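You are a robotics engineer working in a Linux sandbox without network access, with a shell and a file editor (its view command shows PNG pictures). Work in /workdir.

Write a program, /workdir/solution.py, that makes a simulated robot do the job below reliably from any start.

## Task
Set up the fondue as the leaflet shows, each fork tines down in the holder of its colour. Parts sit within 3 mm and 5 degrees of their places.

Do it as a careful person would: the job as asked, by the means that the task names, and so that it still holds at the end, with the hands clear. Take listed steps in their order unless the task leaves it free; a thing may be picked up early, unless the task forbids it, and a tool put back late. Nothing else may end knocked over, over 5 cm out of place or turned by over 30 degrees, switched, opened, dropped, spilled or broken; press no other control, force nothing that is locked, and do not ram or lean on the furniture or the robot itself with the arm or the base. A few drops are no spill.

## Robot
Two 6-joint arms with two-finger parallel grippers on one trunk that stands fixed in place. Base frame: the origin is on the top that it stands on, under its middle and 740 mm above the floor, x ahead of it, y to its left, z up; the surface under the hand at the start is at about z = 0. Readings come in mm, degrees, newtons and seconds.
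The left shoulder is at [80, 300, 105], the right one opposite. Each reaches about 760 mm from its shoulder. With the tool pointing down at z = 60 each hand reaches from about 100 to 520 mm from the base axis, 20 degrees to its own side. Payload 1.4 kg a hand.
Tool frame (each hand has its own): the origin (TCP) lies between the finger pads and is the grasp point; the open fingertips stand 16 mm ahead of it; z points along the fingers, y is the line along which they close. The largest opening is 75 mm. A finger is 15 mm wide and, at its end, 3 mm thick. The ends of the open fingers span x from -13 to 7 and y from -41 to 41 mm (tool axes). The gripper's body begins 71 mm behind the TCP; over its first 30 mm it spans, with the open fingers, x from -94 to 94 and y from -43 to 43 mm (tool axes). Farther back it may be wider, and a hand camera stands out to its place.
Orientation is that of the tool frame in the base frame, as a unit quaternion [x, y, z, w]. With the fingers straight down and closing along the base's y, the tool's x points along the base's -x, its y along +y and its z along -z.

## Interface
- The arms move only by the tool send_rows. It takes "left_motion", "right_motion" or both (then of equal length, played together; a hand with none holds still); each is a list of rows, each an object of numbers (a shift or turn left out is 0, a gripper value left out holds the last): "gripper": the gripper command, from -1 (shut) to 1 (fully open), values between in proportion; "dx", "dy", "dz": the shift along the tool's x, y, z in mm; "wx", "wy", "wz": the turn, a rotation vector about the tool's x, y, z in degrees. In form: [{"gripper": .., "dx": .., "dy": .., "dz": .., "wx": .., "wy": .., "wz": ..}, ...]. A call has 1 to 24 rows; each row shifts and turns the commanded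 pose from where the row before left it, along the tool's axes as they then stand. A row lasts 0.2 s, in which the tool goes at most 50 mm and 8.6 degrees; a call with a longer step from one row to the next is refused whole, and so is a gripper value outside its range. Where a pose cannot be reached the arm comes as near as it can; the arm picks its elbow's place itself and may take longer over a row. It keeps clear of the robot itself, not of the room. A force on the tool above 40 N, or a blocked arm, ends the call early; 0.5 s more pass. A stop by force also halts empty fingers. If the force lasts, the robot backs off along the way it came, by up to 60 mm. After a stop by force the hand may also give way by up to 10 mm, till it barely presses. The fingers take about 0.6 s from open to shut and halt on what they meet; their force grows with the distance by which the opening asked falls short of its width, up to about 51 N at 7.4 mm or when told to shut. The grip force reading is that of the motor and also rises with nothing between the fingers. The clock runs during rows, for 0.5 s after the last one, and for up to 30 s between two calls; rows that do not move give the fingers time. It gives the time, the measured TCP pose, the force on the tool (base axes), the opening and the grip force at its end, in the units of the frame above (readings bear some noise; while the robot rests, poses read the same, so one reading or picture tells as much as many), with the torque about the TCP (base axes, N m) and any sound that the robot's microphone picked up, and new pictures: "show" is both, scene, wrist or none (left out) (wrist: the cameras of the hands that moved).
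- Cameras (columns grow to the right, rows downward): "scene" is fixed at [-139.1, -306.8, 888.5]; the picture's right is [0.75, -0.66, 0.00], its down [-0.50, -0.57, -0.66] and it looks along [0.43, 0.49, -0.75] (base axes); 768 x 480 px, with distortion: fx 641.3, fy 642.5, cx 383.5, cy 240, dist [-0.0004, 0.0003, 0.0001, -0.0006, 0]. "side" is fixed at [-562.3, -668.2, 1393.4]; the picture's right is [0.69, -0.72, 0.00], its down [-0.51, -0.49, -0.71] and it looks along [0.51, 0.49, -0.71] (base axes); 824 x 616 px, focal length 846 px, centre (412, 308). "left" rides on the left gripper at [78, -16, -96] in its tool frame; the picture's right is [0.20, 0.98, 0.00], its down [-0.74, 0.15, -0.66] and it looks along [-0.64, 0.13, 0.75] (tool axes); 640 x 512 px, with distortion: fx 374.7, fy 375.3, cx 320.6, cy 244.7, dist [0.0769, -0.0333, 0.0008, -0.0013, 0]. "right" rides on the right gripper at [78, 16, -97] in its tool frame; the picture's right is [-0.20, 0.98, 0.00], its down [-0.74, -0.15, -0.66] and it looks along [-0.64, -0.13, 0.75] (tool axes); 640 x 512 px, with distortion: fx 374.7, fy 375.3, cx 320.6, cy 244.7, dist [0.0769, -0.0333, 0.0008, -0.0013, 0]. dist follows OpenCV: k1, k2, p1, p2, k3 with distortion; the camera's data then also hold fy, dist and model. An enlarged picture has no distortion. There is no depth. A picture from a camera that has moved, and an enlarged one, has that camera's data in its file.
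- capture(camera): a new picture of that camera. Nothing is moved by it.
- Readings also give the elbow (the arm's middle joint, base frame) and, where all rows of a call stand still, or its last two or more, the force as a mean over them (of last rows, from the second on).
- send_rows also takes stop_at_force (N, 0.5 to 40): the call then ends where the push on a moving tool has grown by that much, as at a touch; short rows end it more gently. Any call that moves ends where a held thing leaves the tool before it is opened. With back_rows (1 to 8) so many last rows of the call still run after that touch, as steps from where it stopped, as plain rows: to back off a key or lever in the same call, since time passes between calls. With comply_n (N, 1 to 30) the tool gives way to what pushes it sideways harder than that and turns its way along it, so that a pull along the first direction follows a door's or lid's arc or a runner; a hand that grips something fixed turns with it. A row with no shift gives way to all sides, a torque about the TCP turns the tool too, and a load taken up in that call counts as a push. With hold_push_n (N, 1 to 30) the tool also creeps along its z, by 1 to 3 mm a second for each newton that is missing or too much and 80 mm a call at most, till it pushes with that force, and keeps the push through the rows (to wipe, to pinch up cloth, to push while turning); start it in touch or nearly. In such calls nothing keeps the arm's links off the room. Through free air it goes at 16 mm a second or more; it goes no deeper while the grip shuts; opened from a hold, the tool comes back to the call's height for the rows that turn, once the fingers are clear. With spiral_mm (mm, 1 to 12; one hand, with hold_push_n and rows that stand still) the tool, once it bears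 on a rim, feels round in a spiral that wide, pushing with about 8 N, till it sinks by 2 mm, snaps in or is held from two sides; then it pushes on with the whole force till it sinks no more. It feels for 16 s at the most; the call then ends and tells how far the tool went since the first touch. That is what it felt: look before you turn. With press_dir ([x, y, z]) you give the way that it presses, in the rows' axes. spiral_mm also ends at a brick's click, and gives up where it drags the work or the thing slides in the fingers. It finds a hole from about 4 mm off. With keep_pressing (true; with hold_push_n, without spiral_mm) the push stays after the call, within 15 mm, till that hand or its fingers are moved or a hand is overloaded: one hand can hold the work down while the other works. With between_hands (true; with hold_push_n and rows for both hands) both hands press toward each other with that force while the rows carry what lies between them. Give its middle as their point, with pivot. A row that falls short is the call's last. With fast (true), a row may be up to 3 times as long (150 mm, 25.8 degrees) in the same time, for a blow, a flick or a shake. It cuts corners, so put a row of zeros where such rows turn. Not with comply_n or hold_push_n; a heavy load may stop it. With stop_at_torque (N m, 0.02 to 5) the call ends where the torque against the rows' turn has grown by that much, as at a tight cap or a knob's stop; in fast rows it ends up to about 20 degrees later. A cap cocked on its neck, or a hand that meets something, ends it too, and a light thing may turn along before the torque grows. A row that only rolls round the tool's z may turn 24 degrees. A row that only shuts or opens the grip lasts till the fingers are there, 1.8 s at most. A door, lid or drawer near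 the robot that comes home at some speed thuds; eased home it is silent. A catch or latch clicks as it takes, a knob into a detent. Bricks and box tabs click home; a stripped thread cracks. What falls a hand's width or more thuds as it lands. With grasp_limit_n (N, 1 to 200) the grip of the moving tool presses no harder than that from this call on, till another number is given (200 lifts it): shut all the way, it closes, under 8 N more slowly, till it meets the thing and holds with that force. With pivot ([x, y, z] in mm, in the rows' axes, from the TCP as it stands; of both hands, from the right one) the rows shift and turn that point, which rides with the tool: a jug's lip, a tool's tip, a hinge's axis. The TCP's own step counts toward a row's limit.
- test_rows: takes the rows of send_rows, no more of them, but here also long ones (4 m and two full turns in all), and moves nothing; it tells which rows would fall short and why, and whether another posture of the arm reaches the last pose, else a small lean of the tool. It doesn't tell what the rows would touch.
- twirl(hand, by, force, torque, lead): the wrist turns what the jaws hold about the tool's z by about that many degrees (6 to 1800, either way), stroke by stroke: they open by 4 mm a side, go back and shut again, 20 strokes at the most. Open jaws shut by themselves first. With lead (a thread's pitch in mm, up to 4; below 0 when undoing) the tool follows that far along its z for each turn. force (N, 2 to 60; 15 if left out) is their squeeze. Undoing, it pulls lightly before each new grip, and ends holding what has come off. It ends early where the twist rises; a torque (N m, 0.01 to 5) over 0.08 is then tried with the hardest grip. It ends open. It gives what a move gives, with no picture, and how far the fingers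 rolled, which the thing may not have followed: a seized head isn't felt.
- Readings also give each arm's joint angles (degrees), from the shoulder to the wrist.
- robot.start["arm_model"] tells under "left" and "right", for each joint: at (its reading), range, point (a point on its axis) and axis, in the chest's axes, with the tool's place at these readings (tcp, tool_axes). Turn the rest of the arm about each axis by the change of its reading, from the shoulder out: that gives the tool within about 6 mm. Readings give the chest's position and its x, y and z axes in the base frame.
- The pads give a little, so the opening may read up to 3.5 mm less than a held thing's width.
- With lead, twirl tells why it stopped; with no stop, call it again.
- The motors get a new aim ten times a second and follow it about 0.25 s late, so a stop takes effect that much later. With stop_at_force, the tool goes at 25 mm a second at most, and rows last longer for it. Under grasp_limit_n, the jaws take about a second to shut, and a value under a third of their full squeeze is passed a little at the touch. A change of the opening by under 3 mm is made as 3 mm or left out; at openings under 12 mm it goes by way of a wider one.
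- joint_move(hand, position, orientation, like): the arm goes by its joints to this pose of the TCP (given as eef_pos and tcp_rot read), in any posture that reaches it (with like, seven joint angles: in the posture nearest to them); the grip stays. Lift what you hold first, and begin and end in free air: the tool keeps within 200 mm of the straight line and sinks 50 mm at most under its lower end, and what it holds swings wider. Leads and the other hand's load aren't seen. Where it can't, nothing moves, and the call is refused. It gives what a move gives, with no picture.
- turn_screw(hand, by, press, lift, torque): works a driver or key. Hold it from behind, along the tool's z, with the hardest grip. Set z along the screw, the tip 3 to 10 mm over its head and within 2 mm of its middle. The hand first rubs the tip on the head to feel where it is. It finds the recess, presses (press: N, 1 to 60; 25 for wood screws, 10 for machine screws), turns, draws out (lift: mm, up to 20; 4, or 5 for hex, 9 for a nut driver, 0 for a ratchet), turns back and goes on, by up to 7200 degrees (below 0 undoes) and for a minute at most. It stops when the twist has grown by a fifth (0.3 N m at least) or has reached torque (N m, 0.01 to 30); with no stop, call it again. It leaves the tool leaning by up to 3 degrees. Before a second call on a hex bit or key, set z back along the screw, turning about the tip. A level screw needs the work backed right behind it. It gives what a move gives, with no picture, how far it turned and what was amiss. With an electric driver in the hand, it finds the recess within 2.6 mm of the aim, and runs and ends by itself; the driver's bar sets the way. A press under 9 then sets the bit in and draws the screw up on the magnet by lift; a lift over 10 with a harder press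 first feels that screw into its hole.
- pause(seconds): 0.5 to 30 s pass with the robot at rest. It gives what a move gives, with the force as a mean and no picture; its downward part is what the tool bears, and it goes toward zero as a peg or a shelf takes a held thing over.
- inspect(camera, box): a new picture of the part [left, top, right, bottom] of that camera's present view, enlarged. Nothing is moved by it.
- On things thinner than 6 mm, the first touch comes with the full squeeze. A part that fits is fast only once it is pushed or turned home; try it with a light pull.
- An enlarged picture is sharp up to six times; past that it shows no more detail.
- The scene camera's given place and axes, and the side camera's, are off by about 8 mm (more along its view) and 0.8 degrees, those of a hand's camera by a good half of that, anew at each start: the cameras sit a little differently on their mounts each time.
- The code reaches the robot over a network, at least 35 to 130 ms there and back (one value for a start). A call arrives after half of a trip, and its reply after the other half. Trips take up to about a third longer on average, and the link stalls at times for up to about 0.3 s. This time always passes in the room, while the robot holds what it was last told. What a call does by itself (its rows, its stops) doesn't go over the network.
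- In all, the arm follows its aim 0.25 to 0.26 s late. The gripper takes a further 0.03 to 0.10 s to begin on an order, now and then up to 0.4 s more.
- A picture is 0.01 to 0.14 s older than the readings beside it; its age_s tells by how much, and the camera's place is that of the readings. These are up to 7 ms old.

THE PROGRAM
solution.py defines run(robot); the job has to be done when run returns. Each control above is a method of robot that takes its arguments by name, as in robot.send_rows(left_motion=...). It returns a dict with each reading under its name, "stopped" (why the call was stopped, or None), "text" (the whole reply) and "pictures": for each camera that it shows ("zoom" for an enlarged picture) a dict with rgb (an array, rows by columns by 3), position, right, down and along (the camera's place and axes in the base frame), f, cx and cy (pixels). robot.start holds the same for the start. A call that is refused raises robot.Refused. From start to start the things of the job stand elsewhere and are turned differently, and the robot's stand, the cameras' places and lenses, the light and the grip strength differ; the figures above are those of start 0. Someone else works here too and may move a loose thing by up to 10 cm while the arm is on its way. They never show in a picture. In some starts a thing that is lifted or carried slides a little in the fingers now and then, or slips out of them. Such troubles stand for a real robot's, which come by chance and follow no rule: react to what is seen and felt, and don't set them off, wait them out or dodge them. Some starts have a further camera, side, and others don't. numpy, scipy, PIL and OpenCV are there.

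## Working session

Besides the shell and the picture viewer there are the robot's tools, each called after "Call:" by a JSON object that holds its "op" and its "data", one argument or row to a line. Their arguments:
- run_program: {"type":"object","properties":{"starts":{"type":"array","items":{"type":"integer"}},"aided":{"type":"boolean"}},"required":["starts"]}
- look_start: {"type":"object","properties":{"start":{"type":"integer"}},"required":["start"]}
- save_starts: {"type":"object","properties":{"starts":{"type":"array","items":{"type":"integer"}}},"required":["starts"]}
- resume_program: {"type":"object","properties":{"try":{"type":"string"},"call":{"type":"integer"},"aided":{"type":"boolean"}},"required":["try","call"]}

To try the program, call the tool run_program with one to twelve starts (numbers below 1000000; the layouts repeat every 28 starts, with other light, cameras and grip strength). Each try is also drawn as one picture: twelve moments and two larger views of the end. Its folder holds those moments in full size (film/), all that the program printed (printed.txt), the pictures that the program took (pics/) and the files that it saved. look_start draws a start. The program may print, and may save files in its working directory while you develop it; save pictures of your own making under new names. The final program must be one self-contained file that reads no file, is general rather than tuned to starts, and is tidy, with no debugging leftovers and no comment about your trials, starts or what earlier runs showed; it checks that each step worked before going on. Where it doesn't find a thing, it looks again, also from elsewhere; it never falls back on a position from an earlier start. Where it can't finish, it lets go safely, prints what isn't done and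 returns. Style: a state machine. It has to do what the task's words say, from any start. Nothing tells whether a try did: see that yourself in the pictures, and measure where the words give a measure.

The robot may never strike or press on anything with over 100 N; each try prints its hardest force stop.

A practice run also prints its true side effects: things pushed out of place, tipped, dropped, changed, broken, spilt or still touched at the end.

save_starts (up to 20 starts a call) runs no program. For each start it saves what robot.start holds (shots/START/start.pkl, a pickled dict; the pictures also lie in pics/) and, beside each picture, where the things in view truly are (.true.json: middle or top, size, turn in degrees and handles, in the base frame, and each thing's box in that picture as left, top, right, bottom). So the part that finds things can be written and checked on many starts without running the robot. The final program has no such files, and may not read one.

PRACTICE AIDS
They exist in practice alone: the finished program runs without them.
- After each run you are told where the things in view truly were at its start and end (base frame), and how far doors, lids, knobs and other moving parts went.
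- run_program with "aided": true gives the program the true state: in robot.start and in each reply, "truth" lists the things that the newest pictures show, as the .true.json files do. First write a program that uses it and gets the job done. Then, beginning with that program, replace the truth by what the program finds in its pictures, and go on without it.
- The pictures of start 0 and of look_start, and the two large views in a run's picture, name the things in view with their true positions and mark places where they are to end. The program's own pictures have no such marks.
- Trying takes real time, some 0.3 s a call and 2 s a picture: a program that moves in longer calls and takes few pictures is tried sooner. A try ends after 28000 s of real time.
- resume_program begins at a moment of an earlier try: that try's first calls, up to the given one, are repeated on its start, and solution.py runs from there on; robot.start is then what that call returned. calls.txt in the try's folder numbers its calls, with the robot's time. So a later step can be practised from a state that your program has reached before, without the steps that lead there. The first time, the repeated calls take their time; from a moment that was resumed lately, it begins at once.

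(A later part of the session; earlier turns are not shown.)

View /workdir/runs/012_start54/film.png

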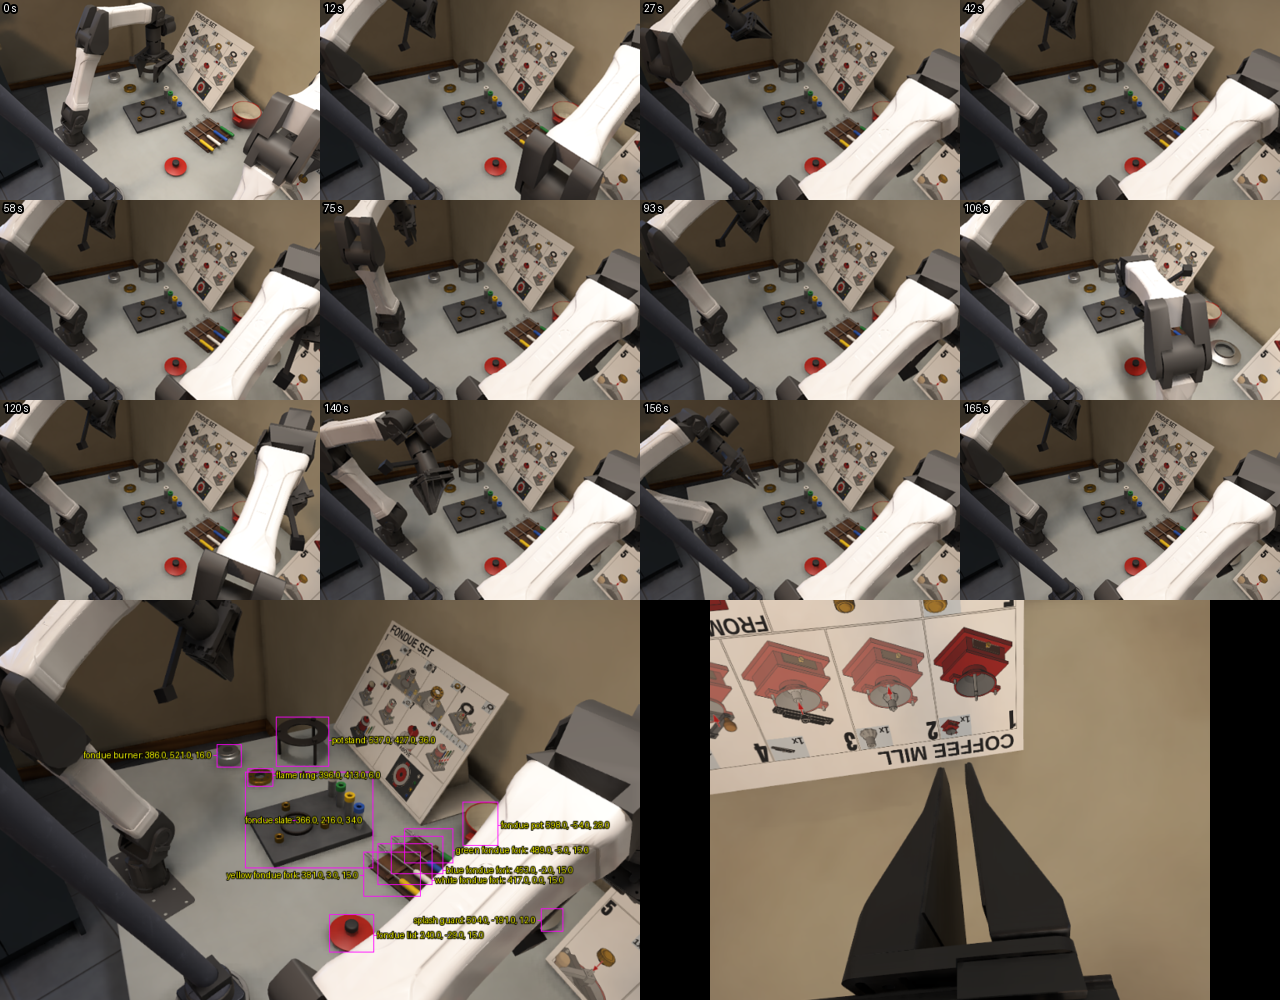

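```bash
cd /workdir; ls dev dev/src; wc -l dev/src/*; cat solution.py
```

```text
dev:
__pycache__
b1.py
b2.py
build.py
col.pkl
d1.py
d2.py
d3.py
d4.py
d5.py
dims.py
ex1.py
ex2.py
ex3.py
ex4.py
ex5.py
ex6.py
f1.py
full.py
g1.py
j1.py
j2.pkl
j2.py
j3.py
j4.py
j5.py
k1.pkl
k1.py
k2.py
k3.py
k4.py
kin.py
lg.py
mont.py
mot.py
old
ov.py
p1.py
pl.py
q1.py
q2.py
q3.py
q4.py
r1.py
r2.py
r3.py
raw.py
rep.py
rp.py
rs.py
s1.pkl
s1.py
s2.py
s3.py
sim.py
snap
src
t1.py
t2.py
t3.py
t4.py
t5.py
t6.py
truth.py
w1.py
wrap.py

dev/src:
a_geom.py
b_shapes.py
c_belief.py
d_see.py
e_find.py
f_arm.py
g_things.py
h_room.py
i_watch.py
j_plan.py
k_job.py
  226 dev/src/a_geom.py
  116 dev/src/b_shapes.py
   85 dev/src/c_belief.py
  160 dev/src/d_see.py
   82 dev/src/e_find.py
  221 dev/src/f_arm.py
   86 dev/src/g_things.py
  181 dev/src/h_room.py
  139 dev/src/i_watch.py
  150 dev/src/j_plan.py
  294 dev/src/k_job.py
 1740 total
import sys
sys.path.insert(0, '/workdir/dev')
from ex6 import run
```

```bash
cd /workdir/dev/src; cat a_geom.py b_shapes.py c_belief.py
```

```text
import collections
import functools
import itertools

import cv2
import numpy as np
from scipy import ndimage
from scipy.sparse.csgraph import dijkstra
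from scipy.spatial import ConvexHull, KDTree
from scipy.spatial.transform import Rotation

RAD = np.pi / 180
UP = np.array([0.0, 0.0, 1.0])


# ---------------------------------------------------------------- poses (4x4 matrices or stacks of them; mm, degrees)

def pose(R=np.eye(3), p=(0, 0, 0)):
    T = np.zeros((*np.broadcast_shapes(np.shape(R)[:-2], np.shape(p)[:-1]), 4, 4))
    T[..., :3, :3], T[..., :3, 3], T[..., 3, 3] = R, p, 1
    return T


def at(x, y, z):
    return pose(p=np.stack(np.broadcast_arrays(x, y, z), -1))


def up(height):
    return at(0, 0, height)


def about(axis, angle):
    angle, i, j = np.asarray(angle) * RAD, (axis + 1) % 3, (axis + 2) % 3
    T = np.zeros((*angle.shape, 4, 4))
    T[..., axis, axis] = T[..., 3, 3] = 1
    T[..., i, i] = T[..., j, j] = np.cos(angle)
    T[..., j, i], T[..., i, j] = np.sin(angle), -np.sin(angle)
    return T


def rx(angle):
    return about(0, angle)


def ry(angle):
    return about(1, angle)


def rz(angle):
    return about(2, angle)


def turn(vector):
    return cv2.Rodrigues(np.asarray(vector, float) * RAD)[0]


def turn_of(R):
    return Rotation.from_matrix(R).as_rotvec() / RAD


def inv(T):
    R = np.swapaxes(T[..., :3, :3], -1, -2)
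    return pose(R, -(R @ T[..., :3, 3:])[..., 0])


def tidy(T):
    u, _, v = np.linalg.svd(T[:3, :3])
    return pose(u @ v, T[:3, 3])


def carry(T, points):
    return np.asarray(points) @ np.swapaxes(T[..., :3, :3], -1, -2) + (T[..., None, :3, 3] if T.ndim > 2 else T[:3, 3])


def change(A, B):
    """Shift and turn (about A's origin, in the outer axes) that take pose A to pose B."""
    return np.r_[B[:3, 3] - A[:3, 3], turn_of(B[:3, :3] @ A[:3, :3].T)]


def changed(T, step):
    return pose(turn(step[3:]) @ T[:3, :3], T[:3, 3] + step[:3])


def apart(A, B, reach):
    """How far points within reach of the origin may move from pose A to pose B."""
    step = change(A, B)
    return norm(step[:3]) + reach * norm(step[3:]) * RAD


def lever(arm):
    """Takes a small shift and turn about one point to the same about a point that lies arm further."""
    M = np.eye(6)
    M[:3, 3:] = np.cross(np.eye(3), arm).T * RAD
    return M


def both(R):
    """Turns the axes of a shift and turn."""
    return np.kron(np.eye(2), R[:3, :3])


def norm(v):
    return np.linalg.norm(v, axis=-1)


def unit(v):
    return v / np.maximum(norm(v), 1e-9)[..., None]


def angle_between(a, b):
    return np.arccos(np.clip((unit(a) * unit(b)).sum(-1), -1, 1)) / RAD


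def bearing(v):
    return np.arctan2(v[..., 1], v[..., 0]) / RAD


def wrap(angle, period=360):
    return (angle + period / 2) % period - period / 2


def polar(radius, angle, z=0.0):
    return np.stack(np.broadcast_arrays(radius * np.cos(angle * RAD), radius * np.sin(angle * RAD), z), -1)


def grid(*axes):
    """All combinations of the axes' values, as one array for each axis."""
    return [values.ravel() for values in np.meshgrid(*axes, indexing="ij")]


# ---------------------------------------------------------------- shapes

def box(low, high, T=np.eye(4)):
    return carry(T, list(itertools.product(*zip(low, high))))


class Shape:
    """A thing's solids (upright tubes and convex hulls), the edges that a camera sees on it, and its colours."""

    def __init__(self, tubes=(), hulls=(), rings=(), walls=(), lines=(), marks=()):
        self.tubes = np.array(tubes, float).reshape(-1, 6)      # x, y, inner r, outer r, low z, high z
        self.hulls = [np.array(h, float) for h in hulls]
        self.planes = [np.unique(ConvexHull(h).equations.round(5), axis=0) for h in self.hulls]
        self.rings = list(rings)                                # x, y, r, z
        self.walls = list(walls)                                # x, y, low r, low z, high r, high z
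        self.lines = [np.array(ends, float) for ends in lines]
        self.marks = [(colour, np.array(points, float).reshape(-1, 3)) for colour, points in marks]
        bounds = self.hulls + [box((x - r, y - r, a), (x + r, y + r, b)) for x, y, _, r, a, b in self.tubes]
        self.low, self.high = np.vstack(bounds).min(0), np.vstack(bounds).max(0)
        self.middle, self.radius = (self.low + self.high) / 2, norm(self.high - self.low) / 2

    def edges(self, eye, spacing):
        """Points and tangents on the edges as seen from eye, in the shape's own frame."""
        points, tangents, lines = [], [], list(self.lines)
        for x, y, r, z in self.rings:
            angles = np.linspace(0, 360, max(8, int(2 * np.pi * r / spacing)), endpoint=False)
            points.append(polar(r, angles, z) + (x, y, 0))
            tangents.append(polar(1, angles + 90))
        for x, y, r0, z0, r1, z1 in self.walls:
            away, level_r = eye[:2] - (x, y), r0 + (r1 - r0) * (eye[2] - z0) / (z1 - z0)
            if norm(away) > 1.1 * abs(level_r):
                for sign in (1, -1):
                    angle = bearing(away) + sign * np.arccos(level_r / norm(away)) / RAD
                    lines.append((polar(r0, angle, z0) + (x, y, 0), polar(r1, angle, z1) + (x, y, 0)))
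        for a, b in lines:
            count = max(2, int(norm(b - a) / spacing))
            points.append(a + np.outer((np.arange(count) + 0.5) / count, b - a))
            tangents.append(np.tile(unit(b - a), (count, 1)))
        return np.vstack(points), np.vstack(tangents)

    def skin(self, spacing, growth=0.0):
        """Points all over the solids, so far apart at the origin and by growth more for each mm from it."""
        dense = list(self.hulls)
        for x, y, inner, outer, low, high in self.tubes:
            r, z, angle = grid([outer, inner], np.r_[low, high, low:high:spacing / 2], np.arange(0, 360, 4.0))
            dense.append(polar(r, angle, z) + (x, y, 0))
        a, b = grid(np.linspace(0, 1, 17), np.linspace(0, 1, 17))
        shares = np.c_[a, b, 1 - a - b][a + b <= 1]
        shares = shares[np.argsort(shares.min(1), kind="stable")]
        dense += [(shares @ h[ConvexHull(h).simplices]).swapaxes(0, 1).reshape(-1, 3) for h in self.hulls]
        dense, kept = np.vstack(dense), []
        while len(dense):
            kept.append(dense[0])
            dense = dense[norm(dense - dense[0]) > spacing + growth * norm(dense[0])]
        return np.array(kept)

    def surface(self):
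        return self.skin(min(9, self.radius / 7) if self.radius < 100 else 16)

    def hides(self, points, eye, grow):
        """Which points the solids, grown by so much, hide from eye."""
        ray = eye - points
        ray[np.abs(ray) < 1e-6] = 1e-6
        hidden = np.zeros(len(points), bool)
        if len(self.tubes):
            x, y, inner, outer, low, high = self.tubes.T[:, :, None]
            px, py = points[:, 0] - x, points[:, 1] - y
            a = ray[:, 0] ** 2 + ray[:, 1] ** 2
            b, c = px * ray[:, 0] + py * ray[:, 1], px ** 2 + py ** 2
            root = np.sqrt(np.maximum(b * b - a * (c - (outer + grow) ** 2), 0))
            ends = (low - grow - points[:, 2]) / ray[:, 2], (high + grow - points[:, 2]) / ray[:, 2]
            t0 = np.maximum(np.maximum((-b - root) / a, np.minimum(*ends)), 0)
            t1 = np.minimum(np.minimum((-b + root) / a, np.maximum(*ends)), 1)
            widest = np.maximum(a * t0 * t0 + 2 * b * t0, a * t1 * t1 + 2 * b * t1) + c
            hidden |= ((t1 > t0) & (widest > np.maximum(inner - grow, 0) ** 2)).any(0)
        for planes in self.planes:
            slope = ray @ planes[:, :3].T
            t = (grow - points @ planes[:, :3].T - planes[:, 3]) / np.where(slope == 0, 1e-9, slope)
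            hidden |= np.where(slope < 0, t, 0).max(1).clip(0) < np.where(slope >= 0, t, 1).min(1).clip(None, 1)
        return hidden

    def distance(self, points, within=45):
        """Distance of each point from the solids (below zero inside), up to within."""
        result = np.full(points.shape[:-1], float(within))
        near = ((points > self.low - within) & (points < self.high + within)).all(-1)
        points, nearest = points[near], result[near]
        for x, y, inner, outer, low, high in self.tubes:
            r = np.hypot(points[:, 0] - x, points[:, 1] - y)
            across = np.maximum(r - outer, inner - r) if inner else r - outer
            along = np.maximum(points[:, 2] - high, low - points[:, 2])
            nearest = np.minimum(nearest, np.hypot(across.clip(0), along.clip(0)) + np.maximum(across, along).clip(None, 0))
        for planes in self.planes:
            nearest = np.minimum(nearest, (planes[:, :3] @ points.T + planes[:, 3:]).max(0))
        result[near] = nearest
        return result
# ---------------------------------------------------------------- the parts of the set (z = 0 is what each stands on)

def chain(points):
    return list(zip(points, points[1:]))


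def outline(x, y, z, T=np.eye(4)):
    return chain(carry(T, [(-x, -y, z), (x, -y, z), (x, y, z), (-x, y, z), (-x, -y, z)]))


def wall(x, y, r, low, high):
    return x, y, r, low, r, high


def circle(r, z, count=12, start=0.0):
    return polar(r, start + np.arange(count) * 360 / count, z)


COLOURS = ("blue", "yellow", "green", "white")
SLATE_TOP, SOCKET_TOP, HOLDER_FLOOR, HOLDER_TOP = 14.0, 25.4, 14.5, 67.7
SEAT = -25.0
LEG_ANGLES = (90, 210, 330)
LEGS = circle(56, 0, 3, LEG_ANGLES[0])[:, :2]
SOCKETS = LEGS + (SEAT, 0)
HOLDERS = [(82.0, y) for y in (-57.0, -19.0, 19.0, 57.0)]

SLATE = Shape(
    tubes=[(SEAT, 0, 29.5, 32.5, SLATE_TOP, 18.8), *[(x, y, 0, 8.4, SLATE_TOP, SOCKET_TOP) for x, y in SOCKETS],
           *[(x, y, 0, r, z, HOLDER_TOP) for x, y in HOLDERS for r, z in ((8.9, SLATE_TOP), (10.3, 56.7))]],
    hulls=[box((-104.5, -79.5, 0.7), (104.5, 79.5, 12.8))],
    rings=[(SEAT, 0, 30, 19.2), (SEAT, 0, 29, SLATE_TOP), (SEAT, 0, 32.8, SLATE_TOP),
           *[(x, y, 8.7, z) for x, y in SOCKETS for z in (SLATE_TOP, SOCKET_TOP)],
           *[(x, y, 10.4, z) for x, y in HOLDERS for z in (56.4, HOLDER_TOP)]],
    walls=[*[wall(x, y, 8.7, SLATE_TOP, SOCKET_TOP) for x, y in SOCKETS],
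           *[wall(x, y, *sizes) for x, y in HOLDERS for sizes in ((8.9, SLATE_TOP, 56), (10.4, 57, HOLDER_TOP))]],
    lines=outline(104.85, 79.85, 12.8) + outline(104.85, 79.85, 0.5),
    marks=[("dark", np.column_stack(grid([-95, -45, -5, 45], [-70, -15, 15, 70], [SLATE_TOP]))),
           ("brass", np.vstack([circle(6.5, SOCKET_TOP, 4) + (x, y, 0) for x, y in SOCKETS])),
           ("painted", np.vstack([circle(8, HOLDER_TOP, 4) + (x, y, 0) for x, y in HOLDERS]))])

BURNER = Shape(
    tubes=[(0, 0, 0, 27.7, 1, 22), (0, 0, 0, 24.5, 22, 31), (0, 0, 0, 23.5, 31, 32)],
    rings=[(0, 0, 27.7, 0.9), (0, 0, 28, 21.9), (0, 0, 24.5, 24), (0, 0, 24.5, 31), (0, 0, 23.5, 32), (0, 0, 11.9, 32.1)],
    walls=[wall(0, 0, 28, 2, 22)],
    marks=[("dark", circle(7, 32.1, 6)), ("plain", circle(18, 32.1))])

FLAME_RING = Shape(
    tubes=[(0, 0, 13.6, 27.7, 8, 11), (0, 0, 25, 27.8, 0.3, 9)],
    rings=[(0, 0, 28, 0), (0, 0, 27.9, 11), (0, 0, 13.5, 11), *[(x, y, 2.5, 11.1) for x, y, _ in circle(21, 0, 8)]],
    walls=[wall(0, 0, 27.9, 0, 9)],
    marks=[("brass", circle(21, 11.1, 8, 22.5)), ("not brass", np.vstack([circle(6, 11.1, 4), circle(38, 11.1)]))])

STAND = Shape(
    tubes=[(0, 0, 36, 61.7, 60, 64), *[(x, y, 0, 3.6, 0.9, 60) for x, y in LEGS]],
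    hulls=[box((50.5, -5.5, 64), (59, 5.5, 70.3), rz(a)) for a in LEG_ANGLES],
    rings=[*[(0, 0, r, z) for r in (36, 61.7) for z in (59.9, 64)], *[(x, y, 3.4, 0.8) for x, y in LEGS]],
    walls=[wall(x, y, 3.7, 1, 60) for x, y in LEGS],
    marks=[("dark", circle(46, 64.1))])

POT = Shape(
    tubes=[*[(0, 0, 44.6 + 0.107 * (z + 7), 46.7 + 0.107 * z, max(z, 1), z + 7) for z in range(0, 56, 7)], (0, 0, 0, 45, 1, 4)],
    hulls=[box((-14.4, 51, 42.8), (14.4, 69.2, 47.2), rz(a)) for a in (0, 180)],
    rings=[(0, 0, 53.1, 56), (0, 0, 50.3, 56), (0, 0, 47.2, 2.5)],
    walls=[(0, 0, 47.3, 2, 53, 56)],
    lines=[carry(rz(a) @ up(z), ends) for a in (0, 180) for z in (42.7, 47.3)
           for ends in ([(-12, 69.3, 0), (12, 69.3, 0)], *[[(x, 54, 0), (x, 67, 0)] for x in (-14.5, 14.5)])],
    marks=[("cream", circle(32, 56.1)), ("red", circle(51.7, 56.1)), ("red", np.column_stack(grid([-8, 8], [-62, 62], [48])))])

GUARD = Shape(
    tubes=[(0, 0, 31.8, 34, 14, 24), (0, 0, 45, 56, 6.9, 8.9), (0, 0, 40, 47, 9, 11.5), (0, 0, 34, 40, 11.5, 14), (0, 0, 47, 49, 0.5, 7)],
    rings=[(0, 0, 56, 6.8), (0, 0, 56, 8.9), (0, 0, 34, 16), (0, 0, 33.9, 24), (0, 0, 31.9, 24), (0, 0, 31.8, 14)],
    walls=[wall(0, 0, 34, 16, 24)],
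    marks=[("plain", circle(46, 12.5))])

LID = Shape(
    tubes=[(0, 0, 0, 35.8, 5.6, 8.7), (0, 0, 0, 18, 8, 11.5), (0, 0, 0, 4.8, 11, 20), (0, 0, 0, 10.6, 19.8, 28.2), (0, 0, 0, 30, 0.5, 6)],
    rings=[(0, 0, 35.7, 5.5), (0, 0, 35.9, 8.7), (0, 0, 10.7, 19.8), (0, 0, 10.5, 28.4)],
    walls=[wall(0, 0, 10.7, 19.8, 28), wall(0, 0, 4.8, 13, 19.8)],
    marks=[("red", circle(27, 10)), ("dark", circle(5, 28.5, 4))])


def fork_shape(colour):
    """A fork stands on its tines."""
    return Shape(
        tubes=[(0, 0, 0, 5.8, 98, 155), (0, 0, 0, 1.6, 2, 98)],
        rings=[(0, 0, 5.9, 98.4), (0, 0, 5, 156.3)],
        walls=[wall(0, 0, 6, 99, 154), wall(0, 0, 1.7, 23, 94), (0, 0, 3, 94, 5.7, 98)],
        marks=[(colour, np.column_stack(grid([0], [0], np.linspace(103, 151, 6)))),
               ("not " + colour, np.column_stack(grid([-15, 15], [0], [80, 110, 125, 140, 170])))])


# ---------------------------------------------------------------- the robot

@functools.cache
def fingers(gap):
    hulls, lines = [], []
    for side in (1, -1):
        def spots(*points):
            return np.array([(x, side * (gap / 2 + y), z) for x, y, z in points])
        hulls += [spots(*[(x, y, 16) for x in (7, -5) for y in (0, 2.5)], (7, 0, -11), (7, 7.3, -11), (-29, 0, -11), (-29, 4, -11)),
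                  spots((7, 0, -11), (7, 7.3, -11), (-29, 0, -11), (-29, 4, -11), (-50, 1, -35), (-50, 9, -35),
                        *[(x, y, z) for x in (7, -72) for y, z in ((2, -48), (23.5, -50), (2, -66), (23.5, -66))])]
        lines += [spots((7, 2.58, 15), (7, 6.8, -8.6)), spots((7, 8.1, -13.2), (6.8, 23.6, -50)), spots((6.5, 0.5, 16), (6.5, 2, 16))]
        if gap > 60:
            lines += [spots((-5.8, -0.4, 14), (-41.4, 1.6, -25)), spots((5, 0, 16), (-3, 0, 16))]
    return Shape(hulls=hulls, lines=lines)


def camera_housing(side):
    return Shape(hulls=[box((55, -16 * side - 24, -135), (104, -16 * side + 24, -80)), box((0, -30, -150), (60, 30, -105))])


PALM = Shape(hulls=[box((-94, -43, -100), (7, 43, -66)), box((-94, -55, -66), (-70, 55, -48))])
LINKS = [Shape([(0, 0, 0, 50, -105, 45)]), Shape([(0, 0, 0, 45, -35, 300)]), Shape([(-50, 0, 0, 48, -35, 70), (-60, 0, 0, 38, 70, 280)]),
         Shape([(0, 0, 0, 48, -35, 105)]), Shape([(0, 0, 0, 40, -30, 70)])]
MAST = Shape([(0, 0, 0, 50, 0, 80), (0, 0, 0, 30, 80, 900)])
# ---------------------------------------------------------------- what is believed: a tree of frames and a Kalman filter

class Frame:
    """A pose within a parent frame, with the shape that stands there, if any."""

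    def __init__(self, T=np.eye(4), parent=None, shape=None, grow=-0.25):
        self.T, self.parent, self.shape, self.grow = np.array(T), parent, shape, grow
        self.slots = np.zeros(0, int)

    @property
    def world(self):
        return self.T if self.parent is None else self.parent.world @ self.T

    def lineage(self):
        return [self] + (self.parent.lineage() if self.parent else [])

    def slopes(self):
        """How each of the frame's unknowns shifts and turns it, in its parent's axes."""
        return np.eye(6)

    def correct(self, step):
        self.T = changed(self.T, step)


class Belief:
    """The joint covariance of the errors of all frames that are not known exactly."""

    MODEL_ERROR = np.array([0.15, 0.15, 0.15, 0.12, 0.12, 0.12])

    def __init__(self):
        self.frames, self.cov = [], np.zeros((0, 0))

    def add(self, frame, sigmas):
        frame.slots = len(self.cov) + np.arange(len(sigmas))
        self.frames.append(frame)
        self.cov = np.pad(self.cov, (0, len(sigmas)))
        self.loosen(frame.slots, sigmas)
        return frame

    def loosen(self, slots, doubt, keep=1.0):
        """Keeps this share of the errors in these slots and adds new ones (sigmas or a covariance)."""
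        self.cov[slots] *= np.reshape(keep, (-1, 1))
        self.cov[:, slots] *= keep
        self.cov[np.ix_(slots, slots)] += doubt if np.ndim(doubt) == 2 else np.diag(np.square(doubt))

    def link(self, thing, base):
        """How the unknowns shift and turn a thing against a base frame, in the room's axes."""
        H, origin = np.zeros((6, len(self.cov))), thing.world[:3, 3]
        for sign, end in ((1, thing), (-1, base)):
            for frame in end.lineage() if end else []:
                if len(frame.slots):
                    axes = both(frame.parent.world) if frame.parent else np.eye(6)
                    H[:, frame.slots] += sign * lever(origin - frame.world[:3, 3]) @ axes @ frame.slopes()
        return H

    def doubt(self, thing, base=None):
        H = self.link(thing, base)
        return H @ self.cov @ H.T

    def hand_over(self, thing, parent):
        """Makes a thing ride on another frame."""
        back = inv(parent.world) if parent else np.eye(4)
        H = both(back) @ self.link(thing, parent)
        self.cov[thing.slots] = H @ self.cov
        self.cov[:, thing.slots] = self.cov @ H.T
        thing.T, thing.parent = back @ thing.world, parent

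    def measure(self, H, information, pull):
        gain = self.cov @ H.T @ np.linalg.inv(np.eye(6) + information @ H @ self.cov @ H.T)
        self.cov = self.cov - gain @ information @ H @ self.cov
        self.cov = (self.cov + self.cov.T) / 2
        step = gain @ pull
        for frame in self.frames:
            frame.correct(step[frame.slots])

    def learn(self, fit):
        size = np.repeat([norm(fit.step[:3]), norm(fit.step[3:])], 3)
        damping = np.linalg.inv(np.eye(6) + fit.information @ np.diag(self.MODEL_ERROR ** 2 + (0.03 * size) ** 2))
        self.measure(self.link(fit.thing, fit.view), damping @ fit.information, damping @ (fit.information + fit.firmness) @ fit.step)

    def level(self, thing, base, height):
        """Takes it as given that a thing stands upright at this height."""
        information = np.diag([0, 0, 10, 25, 25, 0])
        T = thing.world
        self.measure(self.link(thing, base), information, information @ np.r_[0, 0, height - T[2, 3], np.cross(T[:3, 2], UP) / RAD])
```

```bash
cd /workdir/dev/src; cat d_see.py e_find.py g_things.py
```

```text
# ---------------------------------------------------------------- pictures, and fitting shapes to their edges

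def camera_pose(picture):
    return tidy(pose(np.c_[picture["right"], picture["down"], picture["along"]], picture["position"]))


def in_sight(points, eye, things):
    """Which points none of these things hides from eye."""
    seen = np.ones(len(points), bool)
    for thing in things:
        T = thing.world
        rays, middle = points[seen] - eye, carry(T, thing.shape.middle) - eye
        share = np.clip(rays @ middle / (rays * rays).sum(1), 0, 1)
        passing = norm(rays * share[:, None] - middle) < thing.shape.radius + 5
        if passing.any():
            passing[passing] = thing.shape.hides(carry(inv(T), rays[passing] + eye), carry(inv(T), eye), thing.grow)
            seen[seen] = ~passing
    return seen


class View(Frame):
    """A picture, taken by a camera's frame among the robot's parts that block its sight."""

    def __init__(self, picture, camera, blockers):
        super().__init__(parent=camera)
        eye = self.world[:3, 3]
        self.blockers = [b for b in blockers if b.shape.distance(carry(inv(b.world), [eye]))[0] > 5]
        self.rgb = picture["rgb"]
        self.f = np.array([picture["f"], picture.get("fy", picture["f"])])
        self.centre = np.array([picture["cx"], picture["cy"]])
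        self.dist = picture.get("dist", np.zeros(5))
        self.size = np.array(self.rgb.shape[1::-1])
        self.levels = [cv2.GaussianBlur(np.sqrt(self.rgb.astype(np.float32) + 4) * 16, (0, 0), 0.7)]
        for _ in range(3):
            self.levels.append(cv2.pyrDown(self.levels[-1]))

    def project(self, points):
        """Pixels and depths of points in the room."""
        local = carry(inv(self.world), points)
        depth = local[..., 2]
        a, b = (np.clip(local[..., i] / np.maximum(depth, 1), -1.2, 1.2) for i in (0, 1))
        k1, k2, p1, p2, _ = self.dist
        r = a * a + b * b
        gain = 1 + k1 * r + k2 * r * r
        bent = np.stack([a * gain + 2 * p1 * a * b + p2 * (r + 2 * a * a), b * gain + 2 * p2 * a * b + p1 * (r + 2 * b * b)], -1)
        return bent * self.f + self.centre, depth

    def sees(self, points, things=()):
        """Which points lie in the picture, hidden neither by the robot nor by these things."""
        pixels, depth = self.project(points)
        seen = (depth > 20) & (pixels > 3).all(-1) & (pixels < self.size - 4).all(-1)
        seen[seen] = in_sight(points[seen], self.world[:3, 3], [*self.blockers, *things])
        return seen

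    def shows(self, thing, others):
        """The share of a thing's edges that lies in the picture with nothing else before it."""
        points = thing.shape.edges(carry(inv(thing.world), self.world[:3, 3]), 4)[0]
        return self.sees(carry(thing.world, points), others).mean()

    def sample(self, pixels, level=0):
        flat = (pixels.reshape(-1, pixels.shape[-2], 2) / 2 ** level).astype(np.float32)
        values = cv2.remap(self.levels[level], flat, None, cv2.INTER_LINEAR, borderMode=cv2.BORDER_REPLICATE)
        return values.reshape(*pixels.shape[:-1], 3)

    def colours(self, points, things=()):
        """The colours of those of the points that can be seen."""
        points = points[self.sees(points, things)]
        return self.sample(self.project(points)[0][None])[0] if len(points) else np.zeros((0, 3))


class Trace:
    """The visible edge points of a thing in a view."""

    def __init__(self, view, thing, others, spacing=6):
        T, eye = thing.world, view.world[:3, 3]
        scale = norm(carry(T, thing.shape.middle) - eye) / view.f[0]
        points, tangents = thing.shape.edges(carry(inv(T), eye), max(spacing * scale, 1.0))
        points, tangents = carry(T, points), tangents @ T[:3, :3].T
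        keep = view.sees(points, others) & (np.abs((unit(points - eye) * tangents).sum(1)) < 0.985)
        self.view, self.keep, self.points = view, keep, points[keep]
        self.pixels = view.project(self.points)[0]
        self.along = unit(view.project(self.points + 0.1 * tangents[keep])[0] - self.pixels)
        self.normal = self.along[:, ::-1] * (1, -1)
        pull = ((view.project(self.points + 0.1 * np.eye(3)[:, None])[0] - self.pixels) * self.normal).sum(2).T / 0.1
        self.slopes = np.c_[pull, np.cross(self.points - T[:3, 3], pull) * RAD]     # pixels for each mm and degree

    def search(self, reach, count=5):
        """Offsets and strengths of the clearest picture edges within reach across each point."""
        level = int(np.clip(np.ceil(np.log2(reach / 20)), 0, 3))
        step = 2 ** level
        across = np.arange(-int(reach / step) - 2, int(reach / step) + 3) * step
        along = np.array([-2.5, -1.25, 0, 1.25, 2.5]) * min(step, 2)
        spots = (self.pixels[:, None, None] + along[:, None, None] * self.along[:, None, None]
                 + across[:, None] * self.normal[:, None, None])
        values = self.view.sample(spots, level)
        rise = norm(((values[:, :, 2:] - values[:, :, :-2]) / 2).mean(1))
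        sideways = norm(values[:, -1, 1:-1] - values[:, 0, 1:-1]) / (along[-1] - along[0]) * step
        left, mid, right = rise[:, :-2], rise[:, 1:-1], rise[:, 2:]
        peak = (mid > left) & (mid >= right) & (sideways[:, 1:-1] < 0.7 * mid)
        offset = across[2:-2] + step * 0.5 * (right - left) / np.maximum(2 * mid - left - right, 1e-6)
        above = np.maximum(mid - np.clip(2.2 * np.percentile(rise, 25), 1.0, 4.0), 0)
        strength = peak * above / (above + 4)
        best = np.argsort(-strength, 1)[:, :count]
        return np.take_along_axis(offset, best, 1), np.take_along_axis(strength, best, 1), step


class Fit:
    """The step (with a prior covariance, sought over spread) that lays a thing's edges on those in a view."""

    POINT_SHARE = 0.2       # neighbouring edge points err alike, so each counts for only so much
    STRAY = 0.08            # the weight of the chance that a point has no edge in the picture

    def __init__(self, view, thing, others, prior, spread=None, starts=24):
        self.view, self.thing, self.others = view, thing, others
        self.firmness, self.information = np.linalg.inv(prior + 1e-6 * np.eye(6)), np.zeros((6, 6))
        self.step, self.share, self.count, self.gain = np.zeros(6), 0.0, 0, 0.0
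        spread = prior if spread is None else np.linalg.inv(self.firmness + np.diag(np.power(spread, -2.0)))
        for _ in range(6):
            reach = self.improve(spread, starts)
            if reach <= 5:
                break
            spread, starts = spread / 9 + (reach > 12) * self.cov * 8 / 9, max(1, starts // 3)
        if reach:
            self.improve(self.cov, 1)

    @property
    def cov(self):
        return np.linalg.inv(self.firmness + self.information)

    @property
    def placed(self):
        return Frame(changed(self.thing.world, self.step), shape=self.thing.shape)

    def improve(self, spread, starts):
        placed = self.placed
        trace = Trace(self.view, placed, [placed, *self.others])
        self.count = len(trace.points)
        if self.count < 8:
            self.share = 0.0
            return 0
        J = trace.slopes
        reach = np.clip(2.5 * np.percentile(np.sqrt(((J @ spread) * J).sum(1)), 80), 4, 150)
        offsets, strengths, fine = trace.search(reach)
        steps = np.random.default_rng(0).normal(size=(starts, 6)) @ np.linalg.cholesky(spread + 1e-9 * np.eye(6)).T
        steps[0] = 0
        squares = (J[:, :, None] * J[:, None, :]).reshape(len(J), -1)
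        for width in np.r_[np.geomspace(max(reach / 4, fine), 0.8 * fine, 8), [0.8 * fine] * 3]:
            miss = (offsets - (steps @ J.T)[:, :, None]) / width
            match = strengths * np.exp(-0.5 * np.minimum(miss * miss, 60))
            total = match.sum(2) + self.STRAY
            weight = self.POINT_SHARE * match / total[:, :, None] / width ** 2
            information = (weight.sum(2) @ squares).reshape(starts, 6, 6)
            pull = (weight * offsets).sum(2) @ J - self.firmness @ self.step
            steps = np.linalg.solve(information + self.firmness, pull[:, :, None])[:, :, 0]
        moved = steps + self.step
        gain = self.POINT_SHARE * np.log(total / self.STRAY).sum(1) - 0.5 * ((moved @ self.firmness) * moved).sum(1)
        best = gain.argmax()
        self.step = change(self.thing.world, changed(placed.world, steps[best]))
        self.information, self.gain, self.share = information[best], gain[best], (total[best] > 2 * self.STRAY).mean()
        return reach
# ---------------------------------------------------------------- finding a thing anywhere on the table

# Each colour's ranges of brightness, of red over green and of green over blue, as logarithms against the table's own.
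TINTS = {"dark": ((-9, -0.35), (-0.2, 0.22), (-0.2, 0.22)), "plain": ((-9, 9), (-0.2, 0.22), (-0.25, 0.25)),
         "white": ((0.08, 9), (-0.15, 0.15), (-0.15, 0.15)), "cream": ((-0.6, 9), (0, 0.22), (0.02, 0.32)),
         "red": ((-9, 9), (0.25, 9), (-0.15, 0.4)), "brass": ((-9, 9), (0, 0.5), (0.35, 9)),
         "yellow": ((-0.45, 9), (-0.15, 0.35), (0.4, 9)), "green": ((-9, 9), (-9, -0.25), (0.15, 9)),
         "blue": ((-9, 9), (-9, 0), (-9, -0.28)), "table": ((-0.42, 0.22), (-0.1, 0.1), (-0.13, 0.13))}
TABLE_STEP, TABLE_SIZE = 20.0, (34, 62)
TABLE = np.column_stack(grid(*map(np.arange, TABLE_SIZE), [0])) * TABLE_STEP + (40, -440, 0)
CELL = 3.0


def has_colour(values, table, colour):
    if colour == "painted":
        return np.any([has_colour(values, table, each) for each in COLOURS], 0)
    if colour.startswith("not "):
        return ~has_colour(values, table, colour[4:])
    ratios = (values / table) ** 2
    tint = np.log(np.stack([ratios.mean(-1), ratios[..., 0] / ratios[..., 1], ratios[..., 1] / ratios[..., 2]], -1))
    low, high = np.transpose(TINTS[colour])
    return ((tint > low) & (tint < high)).all(-1)


def colour_match(view, table, thing, others):
    """The share of a thing's visible marks that have their colour, in the group that does worst; the first has to show."""
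    groups = [has_colour(view.colours(carry(thing.world, points), others), table, colour) for colour, points in thing.shape.marks]
    return min(group.mean() for group in groups if len(group) >= 3) if len(groups[0]) >= 3 else 0


def likely_poses(view, table, thing, others, count=3):
    """The poses on the table in which a thing best matches a view's colours and the run of its edges."""
    eye = view.world[:3, 3]
    spots = TABLE[view.sees(TABLE) & (norm(TABLE - eye) < 1.9 * view.f[0])]
    if len(spots) < 4:
        return []
    turns = rz(thing.table_turns) @ thing.at_rest
    above = carry(inv(thing.at_rest), 1000 * UP)
    edges, tangents = thing.shape.edges(above, thing.shape.radius / 7)
    shown = ~thing.shape.hides(edges, above, -0.25) & (np.abs(tangents @ unit(above)) < 0.2)
    edges, tangents = carry(turns, edges[shown]), tangents[shown] @ turns[:, :3, :3].swapaxes(1, 2)
    margin = int(norm(edges[0, :, :2]).max() / CELL) + 6
    xs, ys = (np.arange(low - margin * CELL, high + (margin + 1) * CELL, CELL) for low, high in zip(spots.min(0), spots.max(0)[:2]))
    level = int(np.clip(np.log2(CELL * view.f[0] / np.median(norm(spots - eye))), 0, 2))

    @functools.cache
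    def layer(z):
        """The picture laid flat at a height, and where it shows that height."""
        points = np.stack(np.broadcast_arrays(xs[:, None], ys, z), -1)
        few = points[1::3, 1::3]
        seen = view.sees(few.reshape(-1, 3), others).reshape(few.shape[:2]).astype(np.float32)
        return view.sample(view.project(points)[0], level), cv2.resize(seen, (len(ys), len(xs)))

    colours = np.zeros((len(turns), len(xs) - 2 * margin, len(ys) - 2 * margin), np.float32)
    for colour, points in thing.shape.marks:
        points = carry(turns, points)
        values, seen = layer(round(points[0, :, 2].mean()))
        match = cv2.dilate(has_colour(values, table, colour).astype(np.float32), np.ones((3, 3))) * seen + 0.45 * (1 - seen)
        match /= points.shape[1] * len(thing.shape.marks)
        for total, cells in zip(colours, np.rint(points[..., :2] / CELL).astype(int) + margin):
            for i, j in cells:
                total += match[i:i + total.shape[0], j:j + total.shape[1]]
    kept = np.flatnonzero(colours > 0.66)
    kept = kept[np.argsort(-colours.flat[kept])[:50000]]
    k, i, j = np.unravel_index(kept, colours.shape)
    score = colours.flat[kept]

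    heights = 4 * np.rint(edges[0, :, 2] / 4)
    cells = np.rint(edges[..., :2] / CELL).astype(int) + margin
    for z in np.unique(heights) if len(kept) else ():
        values, seen = layer(z)
        slope = cv2.Sobel(values, -1, 0, 1) + 1j * cv2.Sobel(values, -1, 1, 0)
        run = seen * (slope ** 2).sum(2) / ((np.abs(slope) ** 2).sum(2) + 60 ** 2)
        for n in np.flatnonzero(heights == z):
            across = (tangents[:, n, 1] + 1j * tangents[:, n, 0]) ** 2
            score += (run[i + cells[k, n, 0], j + cells[k, n, 1]] * across[k]).real / len(heights)

    poses, found = at(xs[i + margin], ys[j + margin], 0) @ turns[k], []
    while len(score) and score.max() > 1.05 and len(found) < count:
        found.append(poses[score.argmax()])
        score[(norm(poses[:, :2, 3] - found[-1][:2, 3]) < 15) & (angle_between(poses[:, :3, 0], found[-1][:3, 0]) < 90)] = 0
    return found
# ---------------------------------------------------------------- the things, their seats and the ways to hold them

# A grip is the tool's pose in the thing's frame. The fingers come and go along out, and overlap the thing by depth.
Grip = collections.namedtuple("Grip", "pose out depth width opening cost kind")
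ROUND = 15          # the steps in which turns about a thing's own axis are tried
TURNS = np.arange(0, 360, ROUND)


def pinch(floor, tilt, contact=0):
    """The tool over a pinch along y: its fingertips reach down to floor and are centred so far above that."""
    return at(-contact * np.tan((21 - tilt) * RAD), 0, floor + 6 * abs(np.sin(tilt * RAD))) @ ry(180 - tilt) @ at(-1, 0, -16)


def upright_grips(shape, width, opening, floor, contact=0, offset=0, lean=0):
    """Grips from above, across the thing's middle or else on its wall, which lies offset from that and may lean."""
    return [Grip(rz(yaw) @ at(0, side * offset, floor) @ rx(-side * lean) @ pinch(0, tilt, contact), UP,
                 shape.high[2] - floor, width, opening, 0.06 * abs(tilt - 12) * (2 if offset else 1), "top")
            for tilt in range(-10, 51, 10) for side in ((1, -1) if offset else (1,)) for yaw in TURNS]


def fork_grips():
    """Grips across the foot of a lying fork's handle (whose y points up), and along the handle from its end."""
    across = [Grip(up(104) @ rz(spin) @ rx(-90) @ rz(flip) @ pinch(-4.5, tilt), np.array([0, 1, 0]), 11, 12, 28,
                   0.04 * (abs(tilt) + abs(spin)), "offer" if flip * (tilt - 10) < 0 else "across")
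              for flip in (90, -90) for tilt in (-15, 0, 15, 30) for spin in (-20, -10, 0, 10, 20)]
    along = [Grip(rz(yaw) @ pinch(122, tilt), UP, 35, 12, 34, 0.3 * (tilt - 12), "take") for tilt in (12, 16, 20, 26) for yaw in TURNS]
    return across + along


class Thing(Frame):
    """A part of the set. It looks the same again after a turn by period about its own axis."""

    at_rest = on_table = np.eye(4)
    FOUND = np.array([30, 30, 0.3, 0.2, 0.2, 20])       # the doubt about a pose that comes from a search
    FALLEN = np.array([30, 30, 12, 8, 8, 20])

    def __init__(self, name, shape, period, weight=0.0, grips=(), support=None, offset=None, depth=0.0):
        """Its seat lies at offset on its support, and it sinks into that by depth."""
        super().__init__(shape=shape)
        self.name, self.period, self.weight, self.grips = name, period, weight, grips
        self.support, self.offset, self.depth = support, offset, depth
        self.known, self.missing, self.fallen, self.placed = False, True, False, False
        self.origin = None          # where it was last picked up
        self.table_turns = np.arange(0, period, 4) if period > ROUND else np.zeros(1)

    @property
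    def place(self):
        """Where it belongs on the slate."""
        return self.support.place + self.offset if self.support else np.zeros(3)

    def correct(self, step):
        if self.period == ROUND:
            axis = self.T[:3, 2]
            step = np.r_[step[:3], step[3:] - axis * (axis @ step[3:])]
        super().correct(step)


class Fork(Thing):
    at_rest = up(17) @ rx(87) @ up(-120)
    on_table = up(6) @ rx(88) @ up(-120)
    FOUND = np.array([30, 30, 4, 1.5, 1.5, 20])

    def __init__(self, colour, slate):
        super().__init__(colour + " fork", fork_shape(colour), ROUND, 0.2, fork_grips(), slate, None, HOLDER_TOP - HOLDER_FLOOR)
        self.table_turns = np.arange(0, 360, 4)

    def correct(self, step):
        super().correct(step)
        if self.parent is None:
            self.face(UP)

    def face(self, direction):
        """Turns the frame about the fork's axis till its y is nearest to a direction in the parent's axes."""
        self.T = self.T @ rz(bearing(direction @ self.T[:3, :3]) - 90)


def fondue_set():
    """The slate, the stack in the leaflet's order, and the forks."""
    slate = Thing("slate", SLATE, 360)
    burner = Thing("burner", BURNER, ROUND, 1.5, upright_grips(BURNER, 56, 75, 9), slate, (SEAT, 0, SLATE_TOP), 6)
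    ring = Thing("flame ring", FLAME_RING, 45, 0.5, upright_grips(FLAME_RING, 56, 75, 2.5), burner, (0, 0, 23.3), 8)
    stand = Thing("stand", STAND, 120, 2.8, upright_grips(STAND, 26, 46, 52, 10, 49), slate, (SEAT, 0, SLATE_TOP), 12)
    pot = Thing("pot", POT, 180, 4, upright_grips(POT, 5, 26, 36, 19, 49.3, 6.4), stand, (0, 0, 64), 7)
    guard = Thing("splash guard", GUARD, ROUND, 1.3, upright_grips(GUARD, 68, 75, 17), pot, (0, 0, 49.1), 7)
    lid = Thing("lid", LID, ROUND, 0.7, upright_grips(LID, 22, 44, 14), guard, (0, 0, 18.6), 6)
    return slate, [burner, ring, stand, pot, guard, lid], [Fork(colour, slate) for colour in COLOURS]
```

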